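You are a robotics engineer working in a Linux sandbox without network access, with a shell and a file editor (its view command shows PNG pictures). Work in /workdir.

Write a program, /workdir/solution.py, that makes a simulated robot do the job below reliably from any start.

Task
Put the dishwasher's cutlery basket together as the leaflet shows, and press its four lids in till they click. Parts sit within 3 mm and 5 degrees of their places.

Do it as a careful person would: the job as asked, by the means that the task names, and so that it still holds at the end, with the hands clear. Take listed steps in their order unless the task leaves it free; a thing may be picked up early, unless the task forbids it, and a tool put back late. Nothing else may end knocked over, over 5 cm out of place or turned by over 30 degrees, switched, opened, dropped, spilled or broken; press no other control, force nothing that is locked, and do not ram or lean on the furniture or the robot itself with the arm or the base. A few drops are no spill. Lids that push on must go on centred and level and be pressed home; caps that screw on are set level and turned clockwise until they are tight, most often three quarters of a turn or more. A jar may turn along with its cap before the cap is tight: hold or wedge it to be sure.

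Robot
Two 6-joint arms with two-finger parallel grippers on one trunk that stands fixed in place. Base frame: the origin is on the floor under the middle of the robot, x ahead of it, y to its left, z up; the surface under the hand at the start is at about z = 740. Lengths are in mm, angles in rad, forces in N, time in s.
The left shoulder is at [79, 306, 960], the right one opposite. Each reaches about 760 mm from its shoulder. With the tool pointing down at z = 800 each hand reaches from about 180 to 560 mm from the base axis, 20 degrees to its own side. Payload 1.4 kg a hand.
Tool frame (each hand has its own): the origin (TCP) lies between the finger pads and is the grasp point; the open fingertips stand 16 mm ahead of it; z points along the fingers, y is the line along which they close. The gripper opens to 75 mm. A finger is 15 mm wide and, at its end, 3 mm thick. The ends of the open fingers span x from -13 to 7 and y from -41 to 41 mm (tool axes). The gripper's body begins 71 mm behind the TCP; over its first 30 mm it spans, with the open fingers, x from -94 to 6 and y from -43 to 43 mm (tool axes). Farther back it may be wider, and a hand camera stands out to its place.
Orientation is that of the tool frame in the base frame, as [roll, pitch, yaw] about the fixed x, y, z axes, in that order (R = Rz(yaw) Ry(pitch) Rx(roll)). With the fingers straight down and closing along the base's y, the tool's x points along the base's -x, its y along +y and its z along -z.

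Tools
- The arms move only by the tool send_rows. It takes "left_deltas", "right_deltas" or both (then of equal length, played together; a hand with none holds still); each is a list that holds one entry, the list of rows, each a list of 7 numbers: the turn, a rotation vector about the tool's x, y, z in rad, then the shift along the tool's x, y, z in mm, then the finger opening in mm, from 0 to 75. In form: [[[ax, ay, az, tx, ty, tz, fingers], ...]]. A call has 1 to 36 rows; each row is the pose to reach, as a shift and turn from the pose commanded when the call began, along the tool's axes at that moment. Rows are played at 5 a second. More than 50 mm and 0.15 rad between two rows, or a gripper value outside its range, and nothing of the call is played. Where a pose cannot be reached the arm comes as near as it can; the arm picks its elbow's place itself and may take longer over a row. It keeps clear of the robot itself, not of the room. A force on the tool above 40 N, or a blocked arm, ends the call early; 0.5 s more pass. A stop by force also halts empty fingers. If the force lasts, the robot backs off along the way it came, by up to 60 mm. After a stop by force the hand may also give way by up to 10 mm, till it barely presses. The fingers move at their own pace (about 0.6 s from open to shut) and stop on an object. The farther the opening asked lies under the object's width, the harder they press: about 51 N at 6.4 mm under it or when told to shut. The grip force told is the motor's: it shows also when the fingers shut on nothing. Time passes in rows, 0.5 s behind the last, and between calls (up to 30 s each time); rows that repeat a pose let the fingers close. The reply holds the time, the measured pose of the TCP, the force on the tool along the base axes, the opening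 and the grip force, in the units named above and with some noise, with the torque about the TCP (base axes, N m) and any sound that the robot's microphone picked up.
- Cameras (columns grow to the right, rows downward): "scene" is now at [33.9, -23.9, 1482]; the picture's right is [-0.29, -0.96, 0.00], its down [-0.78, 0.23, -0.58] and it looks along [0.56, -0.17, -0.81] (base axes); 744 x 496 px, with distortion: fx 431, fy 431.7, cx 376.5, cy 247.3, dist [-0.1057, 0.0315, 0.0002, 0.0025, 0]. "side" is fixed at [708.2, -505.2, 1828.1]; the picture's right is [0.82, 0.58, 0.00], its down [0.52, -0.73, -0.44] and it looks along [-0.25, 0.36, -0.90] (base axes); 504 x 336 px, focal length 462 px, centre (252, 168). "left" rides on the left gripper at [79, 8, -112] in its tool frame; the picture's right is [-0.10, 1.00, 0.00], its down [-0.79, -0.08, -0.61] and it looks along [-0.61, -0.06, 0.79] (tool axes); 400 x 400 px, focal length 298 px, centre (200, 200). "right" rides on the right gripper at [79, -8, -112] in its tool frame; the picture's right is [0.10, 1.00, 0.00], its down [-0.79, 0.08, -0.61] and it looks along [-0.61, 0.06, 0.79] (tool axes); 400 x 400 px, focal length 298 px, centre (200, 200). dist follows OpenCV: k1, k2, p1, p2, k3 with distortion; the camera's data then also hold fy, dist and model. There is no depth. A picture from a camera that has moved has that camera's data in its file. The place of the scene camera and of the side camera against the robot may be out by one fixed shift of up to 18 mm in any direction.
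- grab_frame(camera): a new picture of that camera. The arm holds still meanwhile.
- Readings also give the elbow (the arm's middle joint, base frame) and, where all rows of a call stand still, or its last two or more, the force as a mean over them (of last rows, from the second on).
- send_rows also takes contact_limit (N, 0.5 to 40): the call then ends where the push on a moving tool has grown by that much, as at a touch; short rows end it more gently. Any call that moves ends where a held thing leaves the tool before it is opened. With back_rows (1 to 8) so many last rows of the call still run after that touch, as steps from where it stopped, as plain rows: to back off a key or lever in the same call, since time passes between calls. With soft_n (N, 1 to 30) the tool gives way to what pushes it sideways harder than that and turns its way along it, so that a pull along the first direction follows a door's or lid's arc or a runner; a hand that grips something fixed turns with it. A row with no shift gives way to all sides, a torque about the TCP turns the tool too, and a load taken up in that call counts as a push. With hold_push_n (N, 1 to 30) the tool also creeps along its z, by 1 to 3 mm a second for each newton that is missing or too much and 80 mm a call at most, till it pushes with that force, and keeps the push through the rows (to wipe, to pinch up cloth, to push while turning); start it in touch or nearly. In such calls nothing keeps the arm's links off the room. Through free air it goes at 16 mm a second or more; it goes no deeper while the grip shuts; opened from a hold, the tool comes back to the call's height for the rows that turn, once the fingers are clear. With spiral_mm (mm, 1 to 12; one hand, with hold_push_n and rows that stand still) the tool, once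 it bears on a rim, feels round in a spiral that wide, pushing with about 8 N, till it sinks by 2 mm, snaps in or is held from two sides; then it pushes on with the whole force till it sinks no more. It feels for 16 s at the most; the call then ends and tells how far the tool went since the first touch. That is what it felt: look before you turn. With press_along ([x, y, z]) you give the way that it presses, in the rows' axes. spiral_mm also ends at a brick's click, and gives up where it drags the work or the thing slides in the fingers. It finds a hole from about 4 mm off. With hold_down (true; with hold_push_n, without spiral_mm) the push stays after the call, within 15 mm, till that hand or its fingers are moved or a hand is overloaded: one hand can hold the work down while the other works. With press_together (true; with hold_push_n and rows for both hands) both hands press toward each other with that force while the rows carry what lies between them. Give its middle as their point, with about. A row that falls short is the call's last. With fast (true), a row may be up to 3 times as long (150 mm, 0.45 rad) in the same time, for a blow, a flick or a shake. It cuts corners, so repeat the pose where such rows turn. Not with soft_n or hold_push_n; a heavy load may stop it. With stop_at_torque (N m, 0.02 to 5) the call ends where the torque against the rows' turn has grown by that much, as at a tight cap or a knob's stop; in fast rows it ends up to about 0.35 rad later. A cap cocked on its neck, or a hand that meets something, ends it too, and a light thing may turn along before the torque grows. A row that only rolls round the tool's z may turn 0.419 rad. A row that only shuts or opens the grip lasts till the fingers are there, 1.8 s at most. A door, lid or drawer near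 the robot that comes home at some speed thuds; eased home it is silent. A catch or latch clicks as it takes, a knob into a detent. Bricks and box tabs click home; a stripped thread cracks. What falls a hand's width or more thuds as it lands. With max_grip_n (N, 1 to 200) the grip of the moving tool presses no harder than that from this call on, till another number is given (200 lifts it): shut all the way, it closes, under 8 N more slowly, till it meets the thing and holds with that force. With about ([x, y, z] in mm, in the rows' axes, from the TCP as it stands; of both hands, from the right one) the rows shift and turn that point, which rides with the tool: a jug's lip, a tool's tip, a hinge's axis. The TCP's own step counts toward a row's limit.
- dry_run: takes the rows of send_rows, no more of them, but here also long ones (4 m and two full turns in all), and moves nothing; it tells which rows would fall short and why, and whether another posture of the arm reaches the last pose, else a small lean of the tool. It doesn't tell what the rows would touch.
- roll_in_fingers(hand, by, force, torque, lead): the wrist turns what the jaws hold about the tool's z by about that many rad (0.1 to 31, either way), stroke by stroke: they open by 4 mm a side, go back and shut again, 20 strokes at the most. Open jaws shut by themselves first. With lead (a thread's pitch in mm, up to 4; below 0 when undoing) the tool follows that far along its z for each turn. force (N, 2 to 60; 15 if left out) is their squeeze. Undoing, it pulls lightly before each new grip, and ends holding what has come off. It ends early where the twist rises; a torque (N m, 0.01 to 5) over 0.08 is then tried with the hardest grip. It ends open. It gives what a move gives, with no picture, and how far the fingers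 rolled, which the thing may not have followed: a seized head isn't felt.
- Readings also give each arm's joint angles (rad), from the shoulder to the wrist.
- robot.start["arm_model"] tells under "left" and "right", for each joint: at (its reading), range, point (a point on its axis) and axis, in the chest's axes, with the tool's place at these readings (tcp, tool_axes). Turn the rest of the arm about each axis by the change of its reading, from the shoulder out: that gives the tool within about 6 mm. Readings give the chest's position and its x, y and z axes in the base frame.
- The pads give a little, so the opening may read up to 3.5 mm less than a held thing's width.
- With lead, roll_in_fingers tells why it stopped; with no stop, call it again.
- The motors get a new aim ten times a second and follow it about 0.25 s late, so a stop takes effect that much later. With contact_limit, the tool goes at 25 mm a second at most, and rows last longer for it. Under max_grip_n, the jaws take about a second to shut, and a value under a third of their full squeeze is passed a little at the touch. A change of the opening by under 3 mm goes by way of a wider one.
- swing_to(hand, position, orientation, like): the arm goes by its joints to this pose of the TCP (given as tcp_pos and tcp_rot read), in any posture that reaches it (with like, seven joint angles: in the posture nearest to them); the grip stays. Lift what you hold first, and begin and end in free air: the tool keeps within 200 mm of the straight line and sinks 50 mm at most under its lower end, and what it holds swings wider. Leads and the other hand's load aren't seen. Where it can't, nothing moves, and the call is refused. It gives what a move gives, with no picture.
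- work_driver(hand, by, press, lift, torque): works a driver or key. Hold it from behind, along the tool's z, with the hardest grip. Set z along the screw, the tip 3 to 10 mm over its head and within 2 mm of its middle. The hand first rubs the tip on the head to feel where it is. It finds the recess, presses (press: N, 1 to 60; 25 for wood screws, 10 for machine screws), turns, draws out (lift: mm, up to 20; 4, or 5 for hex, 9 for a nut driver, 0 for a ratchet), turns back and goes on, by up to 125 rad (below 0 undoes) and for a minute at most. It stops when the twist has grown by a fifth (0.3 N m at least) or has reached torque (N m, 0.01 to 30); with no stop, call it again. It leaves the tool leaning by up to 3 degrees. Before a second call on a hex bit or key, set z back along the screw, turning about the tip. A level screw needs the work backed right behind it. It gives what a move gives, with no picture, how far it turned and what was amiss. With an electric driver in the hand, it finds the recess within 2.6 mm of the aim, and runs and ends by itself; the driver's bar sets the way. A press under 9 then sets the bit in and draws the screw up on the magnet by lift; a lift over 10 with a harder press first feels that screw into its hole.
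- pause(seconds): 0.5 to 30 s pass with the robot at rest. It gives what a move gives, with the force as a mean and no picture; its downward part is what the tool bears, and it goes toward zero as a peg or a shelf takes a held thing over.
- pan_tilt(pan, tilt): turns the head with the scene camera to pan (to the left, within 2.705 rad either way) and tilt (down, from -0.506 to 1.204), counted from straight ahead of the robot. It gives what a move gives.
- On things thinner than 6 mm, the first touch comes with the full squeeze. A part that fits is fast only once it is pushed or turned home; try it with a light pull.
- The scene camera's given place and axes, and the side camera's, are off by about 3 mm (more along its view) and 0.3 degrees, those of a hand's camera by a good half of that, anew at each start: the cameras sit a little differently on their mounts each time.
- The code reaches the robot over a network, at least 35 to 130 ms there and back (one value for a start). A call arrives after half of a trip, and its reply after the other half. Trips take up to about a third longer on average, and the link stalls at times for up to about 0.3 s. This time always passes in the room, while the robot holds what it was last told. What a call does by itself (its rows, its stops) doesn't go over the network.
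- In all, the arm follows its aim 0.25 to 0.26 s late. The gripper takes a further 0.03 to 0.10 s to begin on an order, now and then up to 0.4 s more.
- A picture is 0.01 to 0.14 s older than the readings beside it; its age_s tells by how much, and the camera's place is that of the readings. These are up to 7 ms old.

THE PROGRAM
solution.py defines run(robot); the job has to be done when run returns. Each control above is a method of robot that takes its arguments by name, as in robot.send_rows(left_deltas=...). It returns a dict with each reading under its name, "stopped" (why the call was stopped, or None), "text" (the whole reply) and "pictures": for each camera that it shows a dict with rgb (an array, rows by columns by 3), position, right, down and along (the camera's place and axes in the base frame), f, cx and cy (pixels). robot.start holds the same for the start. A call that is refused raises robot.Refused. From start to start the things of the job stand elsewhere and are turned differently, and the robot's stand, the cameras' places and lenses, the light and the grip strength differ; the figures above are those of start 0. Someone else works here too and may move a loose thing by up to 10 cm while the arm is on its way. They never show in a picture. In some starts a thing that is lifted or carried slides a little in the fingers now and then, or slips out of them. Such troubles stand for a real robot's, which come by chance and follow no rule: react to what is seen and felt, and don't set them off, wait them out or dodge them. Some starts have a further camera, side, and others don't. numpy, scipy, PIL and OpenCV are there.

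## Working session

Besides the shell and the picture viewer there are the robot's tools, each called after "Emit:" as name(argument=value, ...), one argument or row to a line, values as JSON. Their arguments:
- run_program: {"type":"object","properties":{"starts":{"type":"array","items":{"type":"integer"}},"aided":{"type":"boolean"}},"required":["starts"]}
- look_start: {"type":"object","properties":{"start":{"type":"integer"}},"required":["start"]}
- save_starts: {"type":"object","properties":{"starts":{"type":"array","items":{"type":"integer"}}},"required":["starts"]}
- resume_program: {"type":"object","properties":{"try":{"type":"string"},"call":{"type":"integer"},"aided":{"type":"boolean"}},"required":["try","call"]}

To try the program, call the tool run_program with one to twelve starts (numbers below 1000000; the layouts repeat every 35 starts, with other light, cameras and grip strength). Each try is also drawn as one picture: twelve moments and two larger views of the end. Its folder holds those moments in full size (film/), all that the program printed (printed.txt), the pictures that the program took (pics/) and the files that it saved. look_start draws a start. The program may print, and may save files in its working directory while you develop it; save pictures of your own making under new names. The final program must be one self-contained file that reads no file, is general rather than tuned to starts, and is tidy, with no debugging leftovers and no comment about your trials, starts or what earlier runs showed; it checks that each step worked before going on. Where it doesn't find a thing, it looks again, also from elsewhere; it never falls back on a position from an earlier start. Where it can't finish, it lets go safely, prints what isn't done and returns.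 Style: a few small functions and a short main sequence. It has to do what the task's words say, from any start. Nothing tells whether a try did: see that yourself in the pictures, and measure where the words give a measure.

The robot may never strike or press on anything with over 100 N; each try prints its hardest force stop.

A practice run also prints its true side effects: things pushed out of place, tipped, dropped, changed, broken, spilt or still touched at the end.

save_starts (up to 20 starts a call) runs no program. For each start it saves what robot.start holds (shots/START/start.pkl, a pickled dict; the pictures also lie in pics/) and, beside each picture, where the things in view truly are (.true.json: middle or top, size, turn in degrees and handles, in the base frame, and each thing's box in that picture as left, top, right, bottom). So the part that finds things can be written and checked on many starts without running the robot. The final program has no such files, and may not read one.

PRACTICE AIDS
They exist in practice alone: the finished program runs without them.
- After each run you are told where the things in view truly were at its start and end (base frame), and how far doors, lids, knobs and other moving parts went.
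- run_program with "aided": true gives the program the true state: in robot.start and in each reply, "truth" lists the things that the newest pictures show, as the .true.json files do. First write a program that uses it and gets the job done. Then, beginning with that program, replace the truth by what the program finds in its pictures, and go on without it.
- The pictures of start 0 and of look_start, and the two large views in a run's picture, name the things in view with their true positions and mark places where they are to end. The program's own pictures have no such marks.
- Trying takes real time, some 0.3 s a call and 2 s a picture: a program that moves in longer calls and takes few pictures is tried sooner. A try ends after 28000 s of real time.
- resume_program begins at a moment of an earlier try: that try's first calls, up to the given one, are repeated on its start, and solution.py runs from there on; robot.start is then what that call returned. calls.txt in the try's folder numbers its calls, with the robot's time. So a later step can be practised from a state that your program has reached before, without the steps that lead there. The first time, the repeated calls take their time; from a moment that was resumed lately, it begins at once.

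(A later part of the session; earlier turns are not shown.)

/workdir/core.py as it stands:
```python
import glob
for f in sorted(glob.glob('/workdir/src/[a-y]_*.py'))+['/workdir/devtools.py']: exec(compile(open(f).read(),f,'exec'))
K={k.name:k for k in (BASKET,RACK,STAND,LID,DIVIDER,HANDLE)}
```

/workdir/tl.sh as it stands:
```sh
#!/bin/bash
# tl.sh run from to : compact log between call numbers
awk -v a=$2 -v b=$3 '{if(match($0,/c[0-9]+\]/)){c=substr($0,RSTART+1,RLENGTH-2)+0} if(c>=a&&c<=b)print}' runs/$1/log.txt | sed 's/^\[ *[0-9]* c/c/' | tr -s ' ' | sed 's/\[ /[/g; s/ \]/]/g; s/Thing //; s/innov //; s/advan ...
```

```bash
cd /workdir && cat src/g_job.py
```

```text
# ---------------------------------------------------------------- planning

RIM = 95.0
LOOSE_LID = np.vstack([pinch(0, 0, 11.5, heading, range(-20, 31, 5)) for heading in (90, 0)])
Part = collections.namedtuple('Part', 'kind thing seat pose')  # a loose lid, or a plate in a seat of a thing, at a pose on that thing


def cornered(kind, seat, inward, z, tilt=1):
    """A part's pose over its seat, tilted so that a corner on the camera's side leads; that corner is z above the rim."""
    side, raised = (np.array([-np.sign(inv(seat)[0, 3]), -1, 0]), (5, 7)) if kind is LID else (np.array([-1, 0, 0]), (11, 0))
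    corner, slope = side * kind.half, tilt * side[:2] * raised / (2 * kind.half[:2])
    return seat @ shift(*corner - side * inward + (0, 0, RIM - seat[2, 3] + z)) @ twist([-slope[1], slope[0], 0, 0, 0, 0]) @ shift(*-corner)


def hover(kind, seat, z=None):
    """Where a part waits over its seat; a lid keeps wide of the handle's bar."""
    if kind is LID:
        return shift(y=10 * np.sign(seat[1, 3])) @ cornered(kind, seat, 0, z or 44)
    return cornered(kind, seat, 0, 14)


def stations(kind, seat):
    """The poses of a part on its way into a seat that try the arm's reach the most."""
    return np.array([seat, cornered(kind, seat, 0, 0, 0), hover(kind, seat)])


def lifted(poses):
    return poses[..., None, :, :] @ shift(z=np.array([0, 50]))


def room(arm, ways, grips):
    """For each way (a row of a part's poses) and each grip, the least room that is left in the joints."""
    return arm.solve(ways[..., None, :, :] @ grips)[1].min(-2)


def crosswise(kind, grip):
    return kind is LID and abs(grip[1, 1]) > .7


def width_at(kind, grip):
    return 24.0 if crosswise(kind, grip) else kind.width


def opening_for(kind, grip):
    return width_at(kind, grip) + 18


def graspable(cell, arm, thing, tool, opening):
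    """Whether the open hand can come down to a pose at a thing, seeing it past the robot's own body."""
    points = apply(shift(z=np.array([0, 20, 45])) @ tool, hand(opening))
    if hidden(BODY.boxes, (tool @ arm.mount)[:3, 3] + (0, 0, 20), apply(thing.pose(), thing.shape.skin)).mean() > .3:
        return False
    return cell.clearance(points, [thing]).min() > 7 and (thing.kind is LID or cell.clearance(points).min() > 3)


def supply(cell, kind):
    """The parts of a kind that are still to be put in, each both ways round."""
    lying = [(thing, None, np.eye(4)) for thing in cell.all(kind)]
    standing = [(t, i, t.kind.seats[i][1]) for t in cell.things if t.kind is not BASKET for i in t.filled if t.kind.seats[i][0] is kind]
    return [Part(kind, thing, seat, way) for thing, seat, pose in lying + standing for way in both_ways(pose)]


def empty_seats(cell, kind):
    return [index for index, (k, _) in enumerate(BASKET.seats) if k is kind and index not in cell.basket.filled]


def plans(cell, parts, grips, ways, merit=0):
    """Carries of one of the parts along one of the ways, the easiest first: arm, part, grip, the way's index."""
    sources = np.array([part.thing.pose() @ part.pose for part in parts])
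    rooms = np.array([np.minimum(room(arm, lifted(sources), grips)[:, None], room(arm, ways, grips)) for arm in cell.arms])
    merit = np.minimum(rooms, .3) + (merit - apart(sources[:, None], ways[:, 0])[0] / 3000)[..., None]
    merit += .05 * cell.whim(2, len(parts), 1, len(grips))
    openings = [opening_for(parts[0].kind, grip) for grip in grips]
    can_take = functools.cache(lambda arm, part, grip: graspable(cell, cell.arms[arm], parts[part].thing, sources[part] @ grips[grip], openings[grip]))
    enough = rooms > max(.05 - .01 * cell.setbacks, .02)
    for arm, part, way, grip in np.argwhere(enough)[np.argsort(-merit[enough])]:
        if can_take(arm, part, grip) and cell.clearance(apply(ways[way, 0] @ grips[grip], hand(openings[grip] - 10)), cell.all(LID)) > 4:
            yield cell.arms[arm], parts[part], grips[grip], way


def seat_ways(cell, index):
    kind, seat = BASKET.seats[index]
    return cell.basket.pose() @ np.array([stations(kind, way) for way in both_ways(seat)])


def seating_plan(cell, parts, index):
    """The easiest way to bring one of some like parts to a seat: arm, part, grip, way; or None."""
    return next(plans(cell, parts, parts[0].kind.grips, seat_ways(cell, index)), None)


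def hardest_first(cell, parts):
    """The empty seats for some like parts, those first to which the fewest of them can be brought."""
    def choices(index):
        return sum(seating_plan(cell, parts[i:i + 2], index) is not None for i in range(0, len(parts), 2))
    return sorted(empty_seats(cell, parts[0].kind), key=lambda index: (choices(index), seat_ease(cell, cell.basket.pose(), index)))


def seat_for(cell, arm):
    """A seat that can be reached with a part as it is held, if possible the one that it was taken for: index, pose; or None."""
    kind, grip = arm.load.kind, arm.load.grip
    for index in sorted(empty_seats(cell, kind), key=lambda index: index != arm.load.bound_for):
        ways = seat_ways(cell, index)
        rooms = room(arm, ways, grip[None])[:, 0] - 9 * (cell.clearance(apply(ways[:, 0] @ grip, hand(14.0)), cell.all(LID)) < 2)
        if rooms.max() > .01 and not crosswise(kind, grip):
            return index, both_ways(BASKET.seats[index][1])[np.argmax(rooms)]


def seat_room(arm, places, index, grips):
    """For poses of the basket, the room in the joints with the best of some grips at one seat."""
    kind, seat = BASKET.seats[index]
    solids = shape_of(BASKET, frozenset(range(8 * (kind is LID))) - {index}).solids
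    return np.max([room(arm, places[..., None, :, :] @ stations(kind, way), grips[gap(apply(way @ grips, hand(14.0)), solids) > 4]).max(-1, initial=-1)
                   for way in both_ways(seat)], 0)


def holds(cell, arm, kind):
    """The grips with which an arm can take every plate of a kind; a lid can be laid ready for any grip."""
    if kind is LID:
        return LID.grips
    rooms = room(arm, lifted(np.array([part.thing.pose() @ part.pose for part in supply(cell, kind)])), kind.grips)
    return kind.grips[np.maximum(rooms[::2], rooms[1::2]).min(0) > .06]


def seat_ease(cell, places, index):
    return np.max([seat_room(arm, places, index, holds(cell, arm, BASKET.seats[index][0])) for arm in cell.arms], 0)


def ease(cell, places):
    """For poses of the basket, the room in the joints at the hardest of its empty seats."""
    return np.min([seat_ease(cell, places, index) for index in range(len(BASKET.seats)) if index not in cell.basket.filled], 0)


def grid(area, step, degrees):
    x, y, yaw = np.meshgrid(*(np.arange(*span, step) for span in area.T), np.arange(0, 180, degrees) * DEG)
    return (shift(x, y, TABLE) @ turn('z', yaw)).reshape(-1, 4, 4)


def footprint(kind, places):
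    return apply(places, shape_of(kind).skin[shape_of(kind).skin[:, 2] == 0])


def inside(area, kind, places):
    corners = apply(places, kind.half * [(1, 1, 0), (1, -1, 0), (-1, 1, 0), (-1, -1, 0)])[..., :2]
    return ((corners > area[0]) & (corners < area[1])).all((-1, -2))


def spacing(kind, places, other, poses):
    """For each of the places of one kind, the gap between its outline and those of another kind at some poses."""
    block = np.array([[-other.half, other.half]])
    return np.min([gap(apply(inv(pose), footprint(kind, places)), block) for pose in poses], 0)


# ---------------------------------------------------------------- picking and placing

def grasp(cell, arm, part, grip):
    """Shuts the fingers on a part; gives the grip that came about."""
    thing, width = part.thing, width_at(part.kind, grip)
    LOG('plan', arm.name, part.kind.name, part.seat, fmt(thing.pose() @ part.pose @ grip), 'room', arm.solve(thing.pose() @ part.pose @ grip)[1].round(2))  #DBG

    def goal(z):
        return shift(z=z) @ thing.pose() @ part.pose @ grip
    cell.park(cell.other(arm))
    arm.opening = opening_for(part.kind, grip)
    cell.travel(arm, *[goal(z) for z in (100, 70) if arm.solve(goal(z))[1] > .05][:1], goal(45))
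    cell.confirm(arm, thing)
    arm.settle(goal(22))
    cell.confirm(arm, thing)
    arm.line(goal(0), step=5)
    if apart(arm.pose(), goal(0))[0] > 5:
        cell.lose(thing)
    arm.settle(goal(0), 1.2, 5)
    miss = untwist(inv(goal(0)) @ arm.pose())
    arm.fingers(0.0)
    arm.clicked = False
    LOG('grasp', thing.kind.name, 'miss', miss * ([57] * 3 + [1] * 3), 'after', untwist(inv(goal(0)) @ arm.pose()) * ([57] * 3 + [1] * 3), 'width', arm.width)  #DBG
    if not width - 2 < arm.width < width + 4:
        cell.lose(thing)
    return grip @ twist(miss * (0, 1, 0, 1, 0, 1))


def take(cell, arm, part, grip, bound_for):
    arm.load = Load(arm, part, grasp(cell, arm, part, grip), bound_for)
    if part.seat is None:
        cell.things.remove(part.thing)
    else:
        part.thing.filled -= {part.seat}
    arm.rise(105)


def release(arm):
    arm.load = None
    arm.fingers(arm.width + 8)
    arm.rise(45)


def free_spots(cell, lid, way):
    """Places for a lid, each both ways round, that are off the way that the basket is to go; and the room about them."""
    spots = grid(cell.area, 10, 30)
    spots = spots[inside(cell.area + [[0, -10], [0, 10]], LID, spots)]
    free = np.min([spacing(LID, spots, BASKET, way[-1:]) - 12] + [spacing(LID, spots, t.kind, [t.pose()]) for t in cell.things if t is not lid], 0)
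    spots, free = spots[free > 8], free[free > 8]
    off_way = spacing(LID, spots, BASKET, way[::-2]) > 10
    return both_ways(spots[off_way]), np.repeat(np.minimum(free[off_way], 40), 2)


def lay_down(cell, arm, spot):
    lid = arm.load.part.thing
    cell.travel(arm, spot @ shift(z=50) @ arm.load.grip)
    gauge(cell, arm)
    arm.settle(spot @ shift(z=10) @ arm.load.grip, 2)
    arm.line(spot @ shift(z=-2) @ arm.load.grip, step=4, push=0)
    LOG('aside', fmt(spot), fmt(arm.load.pose()))  #DBG
    lid.put(spot, resting(2, 3))
    cell.things.append(lid)
    release(arm)
    cell.confirm(arm, lid)


def set_aside(cell, lid, way, seats, ready):
    """Lays a lid handy for some seats, or quite ready for the first, off the way (poses) that the basket is to go; tells whether it could."""
    spots, free = free_spots(cell, lid, way)
    if not len(spots):
        return False
    direct, by_relay = -1, -1
    for arm in cell.arms:
        at_seat = np.array([max(seat_room(arm, way[-1], i, grip[None]) for i in seats) for grip in LID.grips])
        direct = np.maximum(direct, np.minimum(room(arm, lifted(spots), LID.grips), at_seat).max(1))
        by_relay = np.maximum(by_relay, np.minimum(room(arm, lifted(spots), LOOSE_LID[::2]).max(1), at_seat.max()))
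    direct, by_relay = (np.repeat(np.clip(rooms.reshape(-1, 2).max(1), 0, .2), 2) for rooms in (direct, by_relay))
    keep = direct > .02 if ready else apart(spots, lid.pose())[0] > 10 + 20 * cell.setbacks
    spots, merit = spots[keep], (2 * direct + by_relay + free / 100)[keep]

    def lying(place):
        return [Part(LID, lid, None, pose) for pose in both_ways(inv(lid.pose()) @ place)]
    seatable = functools.cache(lambda i: seating_plan(cell, lying(spots[2 * i]), seats[0]))
    for arm, part, grip, index in plans(cell, lying(lid.pose()), LOOSE_LID, lifted(spots), merit):
        if not ready or seatable(index // 2):
            take(cell, arm, part, grip, None)
            lay_down(cell, arm, spots[index])
            return True
    return False


def put_back(cell, arm):
    """Lays a held lid on a free spot, or stands a held plate where it came from."""
    kind, thing, seat, pose = arm.load.part
    if kind is LID:
        spots, free = free_spots(cell, thing, cell.basket.pose()[None])
        if not len(spots):
            raise Trouble('there is no free spot for a lid')
        return lay_down(cell, arm, spots[np.argmax(np.minimum(room(arm, lifted(spots), arm.load.grip[None])[:, 0], .2) + free / 400)])
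    cell.travel(arm, thing.pose() @ pose @ shift(z=95) @ arm.load.grip)
    gauge(cell, arm)
    arm.line(thing.pose() @ pose @ shift(z=22) @ arm.load.grip)
    lower(cell, arm, thing, pose)
    thing.filled |= {seat}
    release(arm)


def drag_grip(cell, way, lids):
    """The easiest arm and grip with which to draw the basket along a way, once some lids are gone; or None."""
    basket, opening = cell.basket, opening_for(BASKET, None)
    grips = (both_ways(np.eye(4))[:, None] @ BASKET.grips).reshape(-1, 4, 4)
    options = [(spare, arm, grip) for arm in cell.arms for spare, grip in zip(room(arm, lifted(way), grips).min(0), grips) if spare > .05]
    for _, arm, grip in sorted(options, key=lambda option: -option[0]):
        if graspable(cell, arm, basket, way[0] @ grip, opening) and cell.clearance(apply(way @ grip, hand(opening)), [basket] + lids).min() > 10:
            return arm, grip


def drag_plan(cell, least):
    """The best way for the basket to a place with so much ease at least: its poses, the lids in the way, arm, grip; or None."""
    start, best = cell.basket.pose(), (np.inf, None)
    places = grid(np.array([(370, -160), (540, 120)]), 15, 15)
    places = both_ways(places[inside(cell.area, BASKET, places)])
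    places = places[apart(start, places)[1] <= 90]
    rooms = ease(cell, places)
    costs = sum(apart(start, places)) - 400 * np.minimum(rooms, .2) + 20 * cell.whim(len(places))
    for cost, place in sorted(zip(costs[rooms > least], places[rooms > least]), key=lambda pair: pair[0]):
        if cost > best[0]:
            break
        way = np.vstack([start[None], between(start, place, 15)])
        free = min(spacing(t.kind, t.pose(), BASKET, way[len(way) // 3:]) - 12 - 6 * (t.kind is STAND) for t in cell.all(RACK) + cell.all(STAND))
        lids = [lid for lid in cell.all(LID) if spacing(LID, lid.pose(), BASKET, way) < 10 or spacing(LID, lid.pose(), BASKET, way[-1:]) < 22]
        cost += 70 * len(lids) + 3 * max(30 - free, 0)
        if free > 8 and cost < best[0] and (hold := drag_grip(cell, way, lids)) and all(len(free_spots(cell, lid, way)[0]) for lid in lids):
            best = cost, (way, lids, *hold)
    return best[1]


def draw_basket(cell, way, lids, arm, grip):
    """Clears the basket's way of lids and draws it along by its wall."""
    basket = cell.basket
    LOG('drag', arm.name, fmt(basket.pose()), '->', fmt(way[-1]), 'lids', len(lids), 'ease', ease(cell, way[-1:]))  #DBG
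    if not all(set_aside(cell, lid, way, empty_seats(cell, LID), False) for lid in lids):
        raise Trouble('a lid cannot be cleared out of the way')
    grip = grasp(cell, arm, Part(BASKET, basket, None, np.eye(4)), grip)
    arm.line(*(shift(z=2) @ way @ grip), way[-1] @ grip, step=10, push=0)
    arm.line(way[-1] @ grip, push=0)
    basket.put(upright(arm.pose() @ inv(grip)), resting(3, 5))
    release(arm)
    cell.confirm(arm, basket)


# ---------------------------------------------------------------- putting a part in

def advance(arm, *goals, step=4, push=0):
    """Moves the held part through some poses; gives by how much its highest corner stayed above the last."""
    corners = arm.load.kind.half * [(1, 1, 0), (1, -1, 0), (-1, 1, 0), (-1, -1, 0)]
    arm.line(*(goal @ arm.load.grip for goal in goals), step=step, push=push)
    short = (apply(arm.load.pose(), corners) - apply(goals[-1], corners))[:, 2].max()
    LOG('   advance', 'push', round(push, 1), 'short', short.round(1), 'err', untwist(inv(goals[-1]) @ arm.load.pose()) * ([57] * 3 + [1] * 3), 'z', (arm.load.pose()[2, 3] - TABLE).round(1))  #DBG
    return short


def enter(cell, arm, seat, aside):
    """Brings one corner of the part in first, lays it against the wall and lets the rest down."""
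    kind, basket = arm.load.kind, cell.basket
    inset = np.array([2.5, 1.5, 0])

    def at(inward, z, tilt=1):
        return basket.pose() @ cornered(kind, seat, inward, z, tilt) @ shift(y=aside)
    if kind is LID:
        arm.line(basket.pose() @ hover(kind, seat, 8) @ arm.load.grip)
    arm.settle(at(inset, 5) @ arm.load.grip, 1.5)
    cell.confirm(arm, basket)
    arm.settle(at(inset, 3) @ arm.load.grip)
    cell.belief.loosen(basket.row, resting(1, 2))
    for goals in ([at(inset, -4)], [at(-1.5, -4), at(-1.2, -4.5, 0)]):
        if advance(arm, *goals) > 2 and all(advance(arm, goals[-1], push=push) > 2 for push in (.7, 1.4)):
            return False
    return True


def lower(cell, arm, thing, seat):
    """Lets a plate down in short steps. Where it catches, it is eased back, aimed anew and tried a little to one side."""
    def height():
        return (inv(thing.pose() @ seat) @ arm.load.pose())[2, 3]
    for aside in (0, 0, 1.2, -1.2, 2.2, -2.2):
        cell.belief.loosen(thing.row, resting(1, 2))
        cell.confirm(arm, thing)
        place, push = thing.pose() @ seat @ shift(y=aside), 0
        advance(arm, place @ shift(z=height()))
        while push < 3 and (start := height()) > 1.5:
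            short = advance(arm, place @ shift(z=max(start - (6 if start > 76 or push > 1 else 10), -1.5)), step=5, push=push)
            push = np.clip(push + .3 * short, 0, 2.9) if start - height() > 2 else push + 1.4
        if height() < 6:
            return True
        advance(arm, place @ shift(z=height() + 5))
    return False


def click(cell, arm, seat):
    """Presses a lid straight down, harder each time, till it clicks."""
    place = cell.basket.pose() @ seat
    for push in (0, 5, 10, 15, 20, 25):
        if not arm.clicked:
            advance(arm, place, push=push)
    advance(arm, place, push=1)
    return arm.clicked


def gauge(cell, arm, view=None):
    """Measures how a part lies in the fingers now: a lid by the hand's own camera, a plate broadside by the other hand's."""
    load, helper = arm.load, cell.other(arm)
    cell.belief.loosen(load.row, doubt([.1, 4, .1], [2.5, .1, 3]))
    if load.kind is LID:
        cell.see(view or arm.look(), load, 4)
    else:
        for distance in (280, 350):
            if view := cell.glance(helper, apply(load.pose(), (0, 0, 10)), distance, load.pose()[:3, 1]):
                study(cell, [view], BENCH)
                if cell.see(view, load, 4):
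                    break
        cell.park(helper)
    LOG('gauge', cell.belief.x[load.row] * ([57] * 3 + [1] * 3), 'width', arm.width)  #DBG


def withdraw(arm, basket, seat):
    kind, place = arm.load.kind, basket.pose() @ seat
    clear = place @ shift(z=max((inv(place) @ arm.load.pose())[2, 3], RIM + 8 - seat[2, 3]))
    arm.line(*(pose @ arm.load.grip for pose in (clear, basket.pose() @ hover(kind, seat, 8), basket.pose() @ hover(kind, seat))), push=0)
    arm.belief.loosen(basket.row, resting(2, 5))


def insert(cell, arm, index, seat):
    """One try at putting the held part into a seat of the basket."""
    load, basket, home = arm.load, cell.basket, False
    cell.travel(arm, basket.pose() @ hover(load.kind, seat) @ load.grip)
    gauge(cell, arm, cell.confirm(arm, basket))
    load.tries += 1
    try:
        home = (enter(cell, arm, seat, (0, 0, 1, -1)[load.tries - 1])
                and (click(cell, arm, seat) if load.kind is LID else lower(cell, arm, basket, seat)))
    finally:
        if not home and arm.width > EMPTY:
            LOG('RETRY')  #DBG
            withdraw(arm, basket, seat)
    if home:
        basket.filled, cell.setbacks = basket.filled | {index}, 0
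        LOG('===== done', load.kind.name, index)  #DBG
        release(arm)
        cell.belief.loosen(basket.row, resting(1, 3))
        cell.confirm(arm, basket)
```

```bash
cd /workdir && ./tl.sh 025_start27 160 262 150; cat sv.py; cat runs/025_start27/printed.txt | head -30; ls runs/025_start27
```

```text
c160] see#180 left basket s 128.6 q 0.43 [0.01 0.14 0.08 0.83 1.19 1.74]
c160] plan right handle 0 [418.5 -280.6 837.] [-180. 20. 164.2] room 1.05
c160] travel left [260. 400. 1000.] [180. 0. 180.] spare 0.0
c161] travel right [418.5 -280.6 937.] [-180. 20. 164.2] spare 20.8
c163] see#181 right stand s 27.9 q 0.71 [0.33 0.04 0.01 2.12 -7.7 2.11]
c167] see#182 right stand s 30.7 q 0.92 [0.37 0.07 -0.04 0.03 0.34 1.38]
c170] grasp stand miss [0. -0.04 0.16 -0.86 -0.24 -0.7] after [0.05 0.03 0. -1.02 -0.42 -0.68] width 2.1
c171] travel right [317.6 -133. 942.4] [-179.9 23. -165.3] spare 0.0
c173] see#183 right basket s 40.4 q 0.28 [0.01 -0.08 -0.39 -0.99 -3.3 0.05]
c173] travel left [329.5 23.9 952.] [180. 45. 114.5] spare 40.3
c175] see#184 left lid s 3.4 q 0.4 [0.21 -0.1 -0.42 -1.15 2.21 -2.81]
c175] see#187 left basket s 33.9 q 0.28 [0.18 0.36 -0.27 -1.92 0.41 -4.72]
c175] see#190 left stand s 1.2 q 0.42 [0.08 -0.02 -0. -0.16 0.9 0.75]
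c175] see#193 left Load handle s 14.9 q 0.13 [0.07 7.16 -0.32 -11.7 -0.59 -7.86]
c175] see#194 left Load handle s 15.3 q 0.14 [0.02 7. -0.37 -11.58 -0.59 -7.6]
c175] see#196 left Load handle s 15.5 q 0.14 [0. 7.12 -0.41 -11.74 -0.72 -7.64]
c175] travel left [313.6 59.1 967.4] [180. 45. 114.5] spare 42.5
c177] see#197 left lid s 2.4 q 0.32 [-0.01 -0.14 0.27 4.01 -0.86 -0.25]
c177] see#200 left basket s 31.3 q 0.26 [-0. -0.08 0.22 3.55 1. -0.42]
c177] see#203 left stand s 1.0 q 0.34 [0.06 0.01 -0. -0.37 0.49 0.6]
c177] see#206 left Load handle s 10.9 q 0.12 [0.05 7.5 -0.22 -11.93 -0.47 -8.05]
c177] see#207 left Load handle s 10.8 q 0.12 [0.06 7.44 -0.19 -11.78 -0.42 -8.06]
c177] see#209 left Load handle s 10.9 q 0.12 [0.03 7.47 -0.2 -11.92 -0.44 -8.03]
c177] travel left [260. 400. 1000.] [180. 0. 180.] spare 40.6
c178] gauge [-0. -0. -0. -0. -0. -0.] width 1.6
c182] see#210 right basket s 42.3 q 0.29 [0.19 0.01 -0.16 0.27 -1.74 -0.71]
c186] p 0 short 25.8 err [1.28 -4.25 -0.17 21.87 6.45 17.32] z 115.2
c187] p 0.7 short 25.7 err [1.43 -4.37 -0.1 22.57 6.96 16.93] z 114.9
c188] p 1.4 short 25.0 err [1.42 -4.37 -0.16 22.96 7.25 16.21] z 114.2
c188] RETRY
c189] travel right [317.8 -135.1 942.3] [-179.9 23.1 -165.7] spare 0.0
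c191] see#211 right basket s 43.9 q 0.3 [0.11 -0.05 -0.01 -1.2 0.82 0.24]
c191] travel left [333.8 23. 952.7] [180. 45. 114.9] spare 40.3
c193] see#212 left lid s 2.8 q 0.36 [-0.18 -0.02 -0.57 -3.56 -0.14 1.6]
c193] see#215 left basket s 37.4 q 0.27 [-0.14 0.22 -0.47 -3.22 -2.03 -0.32]
c193] see#218 left stand s 0.8 q 0.23 [0.05 0.04 -0.08 0.28 0.97 0.45]
c193] see#221 left Load handle s 2.6 q 0.03 [0.03 -0.04 0.04 0.18 0.07 -4.46]
c193] see#222 left Load handle s 2.8 q 0.03 [0.01 -0.24 0.04 0.4 0.09 -4.27]
c193] see#223 left Load handle s 2.7 q 0.03 [0.06 -0.2 0.01 0.41 0.21 -4.22]
c193] travel left [317.5 58.2 967.9] [-180. 45. 114.9] spare 40.8
c195] see#225 left lid s 2.4 q 0.33 [0.01 -0.11 0.27 3.48 -0.62 -0.39]
c195] see#228 left basket s 28.9 q 0.24 [0.12 -0.13 0.25 3.21 1.94 -0.03]
c195] see#231 left stand s 0.5 q 0.17 [0. -0. -0.07 0.5 0.64 -0.01]
c195] see#234 left Load handle s 0.9 q 0.01 [-0.05 -2.23 -0.03 1.08 -0.39 6.33]
c195] see#235 left Load handle s 1.5 q 0.02 [-0.01 1.1 -0.01 -3.23 -0.06 2.49]
c195] see#236 left Load handle s 1.7 q 0.02 [-0. 0.97 -0.01 -3.41 -0.01 2.66]
c195] travel left [260. 400. 1000.] [180. 0. 180.] spare 41.2
c196] gauge [-0. -0. -0. -0. -0. -0.] width 1.7
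c200] see#238 right basket s 43.9 q 0.29 [0.37 0.26 0.14 -1.37 1.04 -1.36]
c204] p 0 short 24.5 err [1.31 -4.01 -0.21 21.57 5.88 16.5] z 114.3
c205] p 0.7 short 24.3 err [1.19 -4.12 -0.19 21.83 6.47 16.04] z 113.9
c206] p 1.4 short 24.1 err [1.2 -4.12 -0.2 21.97 5.65 15.83] z 113.7
c206] RETRY
c207] travel right [316.3 -134.8 942.3] [-179.9 23. -165.8] spare 0.0
c209] see#239 right basket s 39.5 q 0.26 [0.21 -0.11 0.17 0.05 1.85 0.61]
c209] travel left [378.1 13.4 944.5] [180. 45. 100.4] spare 25.1
c211] see#240 left lid s 0.2 q 0.06 [-0.36 -0.2 0.29 3.9 -2.93 3.08]
c211] see#243 left basket s 45.6 q 0.31 [-0.14 0.09 -0.41 -2.18 -2.79 -0.07]
c211] see#246 left stand s 0.9 q 0.24 [0.03 -0.02 -0.08 0.81 1. 0.09]
c211] see#249 left Load handle s 3.2 q 0.03 [-0.04 0.76 -0.06 0.15 0.47 0.6]
c211] see#250 left Load handle s 3.3 q 0.03 [-0.03 0.8 -0.1 0.14 0.28 0.6]
c211] travel left [319.7 59.9 970.] [-180. 45. 115.3] spare 26.8
c213] see#253 left lid s 2.7 q 0.38 [-0.01 -0. -0.06 -0.22 0.04 0.05]
c213] see#256 left basket s 31.5 q 0.26 [0.07 0.07 -0.04 -0.61 0.06 -0.28]
c213] see#259 left stand s 0.9 q 0.3 [0. -0. -0.01 0.04 0.12 0.03]
c213] see#262 left Load handle s 2.0 q 0.02 [-0.04 2.76 0.03 -1.37 -0.23 0.29]
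c213] see#264 left Load handle s 1.9 q 0.02 [-0.02 2.7 0.04 -1.58 -0.12 0.41]
c213] see#265 left Load handle s 2.0 q 0.02 [-0.05 2.79 0.04 -1.57 -0.2 0.23]
c213] travel left [260. 400. 1000.] [180. 0. 180.] spare 40.8
c214] gauge [0. 0. 0. 0. 0. 0.] width 1.7
c218] see#266 right basket s 41.6 q 0.27 [0.02 0.28 0.12 -1.62 0.51 -1.37]
c222] p 0 short 24.4 err [0.86 -3.88 -0.3 21.02 4.08 16.65] z 114.4
c223] p 0.7 short 24.6 err [0.92 -4.05 -0.16 21.35 4.64 16.55] z 114.4
c224] p 1.4 short 23.9 err [0.9 -4.06 -0.27 20.81 4.48 15.88] z 113.7
c224] RETRY
c225] travel right [315.5 -134.2 942.3] [-179.9 23. -165.7] spare -0.3
c227] see#267 right basket s 40.7 q 0.26 [0.44 -0.03 0.01 -13.58 0.36 0.96]
c227] travel left [332.9 24.2 951.3] [180. 45. 114.9] spare 40.1
c229] see#268 left lid s 2.0 q 0.29 [-0.07 0.02 -0. -0.36 -0.36 0.73]
c229] see#271 left basket s 35.9 q 0.28 [-0.01 0.27 -0.05 -2.21 1.46 -0.15]
c229] see#274 left stand s 0.6 q 0.19 [0.03 0.04 0.1 -1.38 -0.81 0.44]
c229] see#277 left Load handle s 2.0 q 0.02 [-0.02 2.69 -0.01 -2.35 -0.14 -4.35]
c229] see#278 left Load handle s 2.1 q 0.02 [-0.01 2.74 -0.04 -2.19 -0.16 -4.41]
c229] see#279 left Load handle s 2.0 q 0.02 [-0.02 2.68 -0.01 -2.37 -0.15 -4.33]
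c229] travel left [316.2 60.1 966.6] [180. 45. 114.9] spare 39.8
c231] see#281 left lid s 1.3 q 0.22 [-0.05 -0.14 0.38 4.47 -1.2 0.16]
c231] see#284 left basket s 31.0 q 0.24 [0.03 -0.16 0.29 2.97 1.72 0.29]
c231] see#287 left stand s 0.8 q 0.23 [0.02 0.05 -0.1 0.48 1.15 0.35]
c231] see#290 left Load handle s 1.4 q 0.02 [0.12 2.91 -0. -8.25 0.53 -6.35]
c231] see#292 left Load handle s 1.5 q 0.02 [0.18 2.89 -0.03 -8.49 0.73 -6.3]
c231] travel left [260. 400. 1000.] [180. 0. 180.] spare 40.9
c232] gauge [0. 0. 0. 0. 0. 0.] width 1.7
c236] see#294 right basket s 38.9 q 0.25 [0.39 0.03 -0.01 -5.38 1.77 0.42]
c240] p 0 short 23.4 err [1.28 -3.9 -0.13 20.71 6.65 15.58] z 113.4
c241] p 0.7 short 23.6 err [1.41 -4.19 -0.11 22.27 7. 15.16] z 113.1
c242] p 1.4 short 22.6 err [1.47 -4.02 -0.15 21.64 6.92 14.47] z 112.3
c242] RETRY
c243] travel right [420.6 -279. 933.] [-179.9 20. 164.] spare 0.0
c244] travel left [467.3 -124.4 937.7] [-180. 45. 97.] spare 39.2
c246] see#295 left lid s 0.3 q 0.03 [-0.05 -0.08 0.15 2.26 -0.53 -0.52]
c246] see#298 left stand s 1.2 q 0.06 [-0.01 -0.02 -0.22 1.8 1.05 -0.16]
c246] see#301 left Load handle s 3.2 q 0.03 [0.11 1.8 -0.33 -3.58 -0.19 -4.74]
c246] see#302 left Load handle s 3.3 q 0.03 [0.18 1.8 -0.32 -3.58 -0.11 -4.73]
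c246] travel left [462.5 -85.6 953.] [-180. 45. 97.] spare 39.3
c248] see#305 left lid s 0.2 q 0.05 [0.17 -0.09 0.13 2.24 0.73 -2.62]
c248] see#308 left stand s 0.7 q 0.05 [-0.29 0.02 0.13 -2.25 -3.95 -3.99]
c248] see#311 left Load handle s 2.4 q 0.03 [0.16 0.33 -0.03 -2.47 0.33 2.2]
c248] travel left [260. 400. 1000.] [180. 0. 180.] spare 58.3
c249] gauge [-0. -0. -0. -0. -0. -0.] width 1.8
c251] see#315 right stand s 0.8 q 0.06 [0. 0.2 0.72 -1.81 0.08 0.94]
c251] TROUBLE the stand is not where it was
c252] travel right [260. -400. 1000.] [180. 0. 180.] spare 47.2
c253] !! None ['heard: thud, thud']
c253] travel left [376.7 -146.1 919.1] [-180. 30. 126.1] spare 35.6
c255] travel left [329.2 -97.1 935.7] [180. 25. 125.] spare 37.3
c257] see#320 left lid s 0.8 q 0.03 [-0.18 0.37 -0.01 -3.96 -0.05 2.92]
c257] see#326 left basket s 3.9 q 0.02 [0.42 0.03 -2.23 -3.1 0.47 -2.96]
c257] see#329 left stand s 2.1 q 0.1 [-0.2 -0.01 1.34 1.83 0.58 2.6]
c257] found stand [430.7 -321.3 740.] [0. -0. 11.] 8 0.39
c257] see#339 left stand s 8.8 q 0.42 [0.26 0.03 -0.12 -0.21 -0.07 -0.01]
c257] TROUBLE a pose is out of reach
c258] TROUBLE a pose is out of reach
c258] TROUBLE a pose is out of reach
c258] TROUBLE a pose is out of reach
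c258] TROUBLE a pose is out of reach
c258] TROUBLE a pose is out of reach
c258] TROUBLE a pose is out of reach
c258] TROUBLE a pose is out of reach
c258] travel left [260. 400. 1000.] [180. 0. 180.] spare 47.7
c260] !! stopped in row 6 (right hand): the held thing left the tool; the commanded pose is now the measured one ['stopped in row 6 (right hand): the 
# sv.py run n1 n2 ... [k=..] overlay of saved fits
from core import *
import sys,types
def load(run,n):
    d=pickle.load(open(f'/workdir/runs/{run}/s{int(n):03d}.pkl','rb'))
    v=View(dict(rgb=d['rgb'],f=d['focal'],cx=d['centre'][0]+.5,cy=d['centre'][1]+.5),types.SimpleNamespace(q=0,mount=d['mount'],width=d['width']))
    return d,v,shape_of(K[d['kind']],d['filled']),[(shape_of(K[n],f),T) for n,f,T in d['others']]
if __name__=='__main__':
    run=sys.argv[1];ims=[]
    for n in sys.argv[2:]:
        raw=n.endswith('r');d,v,sh,oth=load(run,n.rstrip('r'))
        im=draw(v,[] if raw else [(sh,d['pose'])],k=1.6,others=oth);im=np.ascontiguousarray(im);cv2.putText(im,n,(5,15),0,.5,(255,0,0));ims.append(im)
    while len(ims)%2: ims.append(ims[0]*0)
    save('v/sv.png',np.vstack([np.hstack(ims[i:i+2]) for i in range(0,len(ims),2)]))
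trouble: the stand is not where it was
trouble: a pose is out of reach
trouble: a pose is out of reach
trouble: a pose is out of reach
trouble: a pose is out of reach
trouble: a pose is out of reach
trouble: a pose is out of reach
trouble: a pose is out of reach
trouble: a pose is out of reach
not put in: handle, lid, lid, lid, lid
830 s
calls.txt
film
film.png
joints.pkl
log.txt
pics
printed.txt
s001.pkl
s002.pkl
s003.pkl
s004.pkl
s005.pkl
s006.pkl
s007.pkl
s008.pkl
s009.pkl
s010.pkl
s011.pkl
s012.pkl
s013.pkl
s014.pkl
s015.pkl
s016.pkl
s017.pkl
s018.pkl
s019.pkl
s020.pkl
s021.pkl
s022.pkl
s023.pkl
s024.pkl
s025.pkl
s026.pkl
s027.pkl
s028.pkl
s029.pkl
s030.pkl
s031.pkl
s032.pkl
s033.pkl
s034.pkl
s035.pkl
s036.pkl
s037.pkl
s038.pkl
s039.pkl
s040.pkl
s041.pkl
s042.pkl
s043.pkl
s044.pkl
s045.pkl
s046.pkl
s047.pkl
s048.pkl
s049.pkl
s050.pkl
s051.pkl
s052.pkl
s053.pkl
s054.pkl
s055.pkl
s056.pkl
s057.pkl
s058.pkl
s059.pkl
s060.pkl
s061.pkl
s062.pkl
s063.pkl
s064.pkl
s065.pkl
s066.pkl
s067.pkl
s068.pkl
s069.pkl
s070.pkl
s071.pkl
s072.pkl
s073.pkl
s074.pkl
s075.pkl
s076.pkl
s077.pkl
s078.pkl
s079.pkl
s080.pkl
s081.pkl
s082.pkl
s083.pkl
s084.pkl
s085.pkl
s086.pkl
s087.pkl
s088.pkl
s089.pkl
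s090.pkl
s091.pkl
s092.pkl
s093.pkl
s094.pkl
s095.pkl
s096.pkl
s097.pkl
s098.pkl
s099.pkl
s100.pkl
s101.pkl
s102.pkl
s103.pkl
s104.pkl
s105.pkl
s106.pkl
s107.pkl
s108.pkl
s109.pkl
s110.pkl
s111.pkl
s112.pkl
s113.pkl
s114.pkl
s115.pkl
s116.pkl
s117.pkl
s118.pkl
s119.pkl
s120.pkl
s121.pkl
s122.pkl
s123.pkl
s124.pkl
s125.pkl
s126.pkl
s127.pkl
s128.pkl
s129.pkl
s130.pkl
s131.pkl
s132.pkl
s133.pkl
s134.pkl
s135.pkl
s136.pkl
s137.pkl
s138.pkl
s139.pkl
s140.pkl
s141.pkl
s142.pkl
s143.pkl
s144.pkl
s145.pkl
s146.pkl
s147.pkl
s148.pkl
s149.pkl
s150.pkl
s151.pkl
s152.pkl
s153.pkl
s154.pkl
s155.pkl
s156.pkl
s157.pkl
s158.pkl
s159.pkl
s160.pkl
s161.pkl
s162.pkl
s163.pkl
s164.pkl
s165.pkl
s166.pkl
s167.pkl
s168.pkl
s169.pkl
s170.pkl
s171.pkl
s172.pkl
s173.pkl
s174.pkl
s175.pkl
s176.pkl
s177.pkl
s178.pkl
s179.pkl
s180.pkl
s181.pkl
s182.pkl
s183.pkl
s184.pkl
s185.pkl
s186.pkl
s187.pkl
s188.pkl
s189.pkl
s190.pkl
s191.pkl
s192.pkl
s193.pkl
s194.pkl
s195.pkl
s196.pkl
s197.pkl
s198.pkl
s199.pkl
s200.pkl
s201.pkl
s202.pkl
s203.pkl
s204.pkl
s205.pkl
s206.pkl
s207.pkl
s208.pkl
s209.pkl
s210.pkl
s211.pkl
s212.pkl
s213.pkl
s214.pkl
s215.pkl
s216.pkl
s217.pkl
s218.pkl
s219.pkl
s220.pkl
s221.pkl
s222.pkl
s223.pkl
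s224.pkl
s225.pkl
s226.pkl
s227.pkl
s228.pkl
s229.pkl
s230.pkl
s231.pkl
s232.pkl
s233.pkl
s234.pkl
s235.pkl
s236.pkl
s237.pkl
s238.pkl
s239.pkl
s240.pkl
s241.pkl
s242.pkl
s243.pkl
s244.pkl
s245.pkl
s246.pkl
s247.pkl
s248.pkl
s249.pkl
s250.pkl
s251.pkl
s252.pkl
s253.pkl
s254.pkl
s255.pkl
s256.pkl
s257.pkl
s258.pkl
s259.pkl
s260.pkl
s261.pkl
s262.pkl
s263.pkl
s264.pkl
s265.pkl
s266.pkl
s267.pkl
s268.pkl
s269.pkl
s270.pkl
s271.pkl
s272.pkl
s273.pkl
s274.pkl
s275.pkl
s276.pkl
s277.pkl
s278.pkl
s279.pkl
s280.pkl
s281.pkl
s282.pkl
s283.pkl
s284.pkl
s285.pkl
s286.pkl
s287.pkl
s288.pkl
s289.pkl
s290.pkl
s291.pkl
s292.pkl
s293.pkl
s294.pkl
s295.pkl
s296.pkl
s297.pkl
s298.pkl
s299.pkl
s300.pkl
s301.pkl
s302.pkl
s303.pkl
s304.pkl
s305.pkl
s306.pkl
s307.pkl
s308.pkl
s309.pkl
s310.pkl
s311.pkl
s312.pkl
s313.pkl
s314.pkl
s315.pkl
s316.pkl
s317.pkl
s318.pkl
s319.pkl
s320.pkl
s321.pkl
s322.pkl
s323.pkl
s324.pkl
s325.pkl
s326.pkl
s327.pkl
s328.pkl
s329.pkl
s330.pkl
s331.pkl
s332.pkl
s333.pkl
s334.pkl
s335.pkl
s336.pkl
s337.pkl
s338.pkl
s339.pkl
s340.pkl
solution.py
```

```bash
cd /workdir && python3 sv.py 025_start27 193 193r 206 221
```

```text
(no output)
```

View /workdir/v/sv.png

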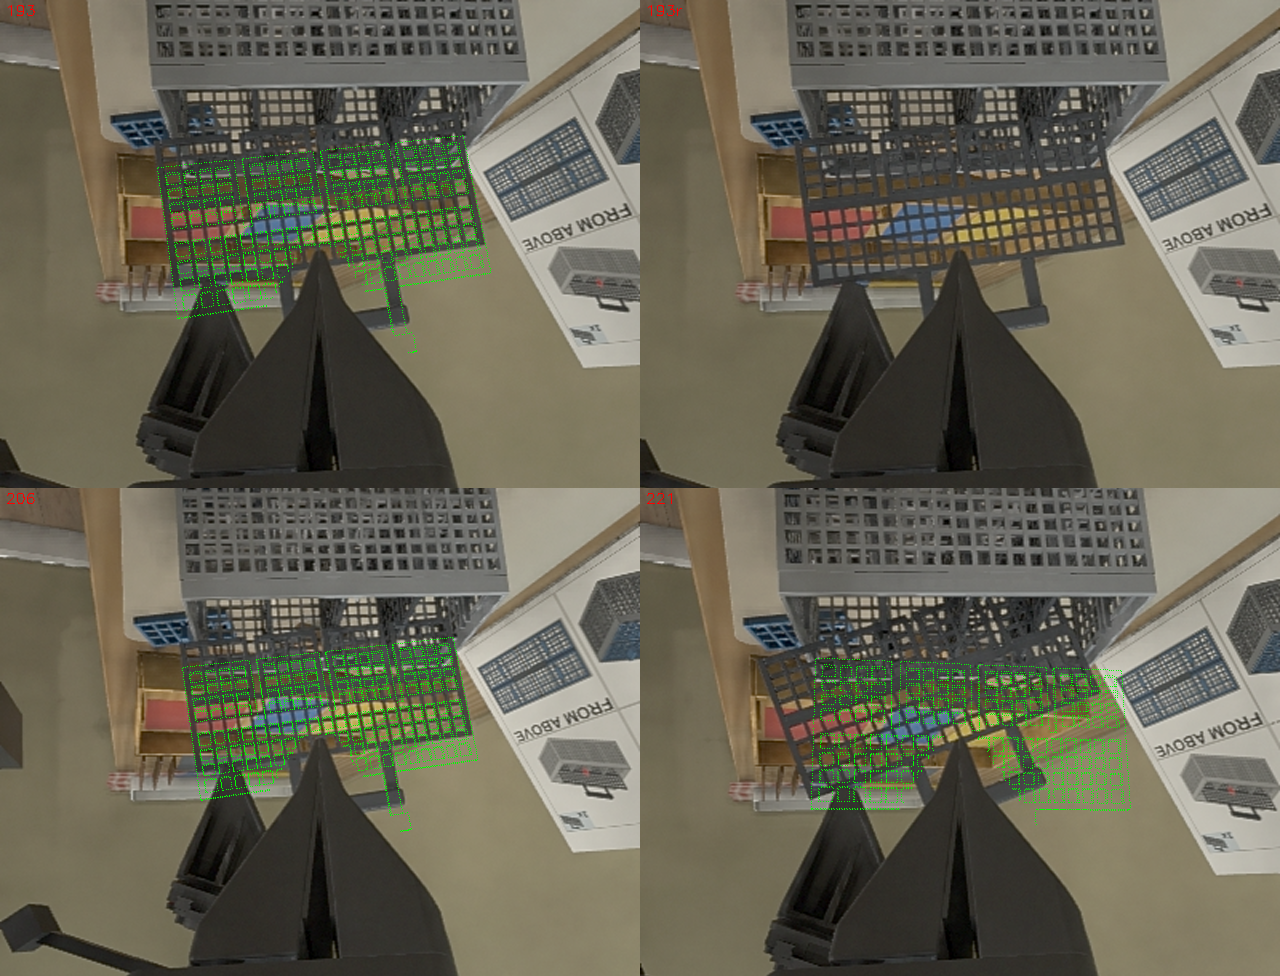

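```bash
cd /workdir && for r in runs/02[0-5]_*; do echo "$(basename $r): $(grep -h 'gauge' $r/log.txt | sed 's/.*gauge//; s/width/w/' | tr -d '[]' | awk '{ if (($2>1.5||$2<-1.5||$4>2||$4<-2||$6>2||$6<-2)) printf "(ry %s x %s z %s w %s) ", $2,$4,$6,$8}')"; done 2>/dev/null | cut -c1-260
```

```text
020_start13: 
021_start5: 
022_start5: 
023_start0: 
023_start1: 
023_start2: 
023_start3: (ry -0.44 x -5.71 z 2.04 w 2.3) 
023_start4: (ry 0.01 x 1.64 z -2.18 w 2.0) 
023_start5: 
023_start6: 
023_start7: (ry 0.46 x -0.76 z 2.04 w 1.9) (ry 3.74 x -0.41 z 0.99 w 2.2) 
024_start10: 
024_start11: (ry 0.23 x -0.15 z 2.3 w 2.0) 
024_start12: (ry 0.4 x -0.16 z 2.11 w 2.3) 
024_start13: 
024_start14: (ry -0.52 x -3.64 z 2.53 w 2.1) 
024_start15: 
024_start16: 
024_start17: (ry 0.82 x -0.42 z 2.61 w 2.2) 
024_start8: (ry 4.27 x -0.77 z 0.59 w 2.2) 
024_start9: (ry -1.7 x -0.12 z -0.46 w 5.7) 
025_start1: (ry 3.41 x 0.76 z 1.48 w 2.0) (ry 4.98 x -0.17 z 2.82 w 2.2) 
025_start18: 
025_start19: (ry 0.28 x -2.55 z -0.53 w 1.7) (ry 0.17 x -0.71 z 2.16 w 2.2) (ry -2.21 x 1.03 z -1.52 w 23.0) 
025_start20: 
025_start21: 
025_start22: (ry 0.28 x 0.01 z 2.06 w 2.1) (ry 1.62 x -0.2 z -0.74 w 6.0) 
025_start23: (ry -4.26 x 0.19 z -1.67 w 23.2) 
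025_start24: (ry 2.08 x 0.9 z 3.03 w 2.0) (ry 2.23 x 0.47 z 1.24 w 2.1) (ry 8.35 x 5.07 z 10.83 w 1.6) (ry -1.61 x 0.13 z 0.71 w 6.2) 
025_start25: 
025_start26: 
025_start27: 
025_start33: 
```

```bash
cd /workdir && sed -n 168,180p runs/025_start27/calls.txt | cut -c1-200; python3 sv.py 025_start27 182 183 210 183r
```

```text
168 286.9 s send_rows
169 287.9 s send_rows
170 289.3 s send_rows
171 291.9 s send_rows
172 294.4 s send_rows
173 294.5 s grab_frame
174 298.7 s send_rows
175 298.7 s grab_frame
176 302.1 s send_rows
177 302.2 s grab_frame
178 307.6 s send_rows
179 308.8 s send_rows
180 310.0 s send_rows
```

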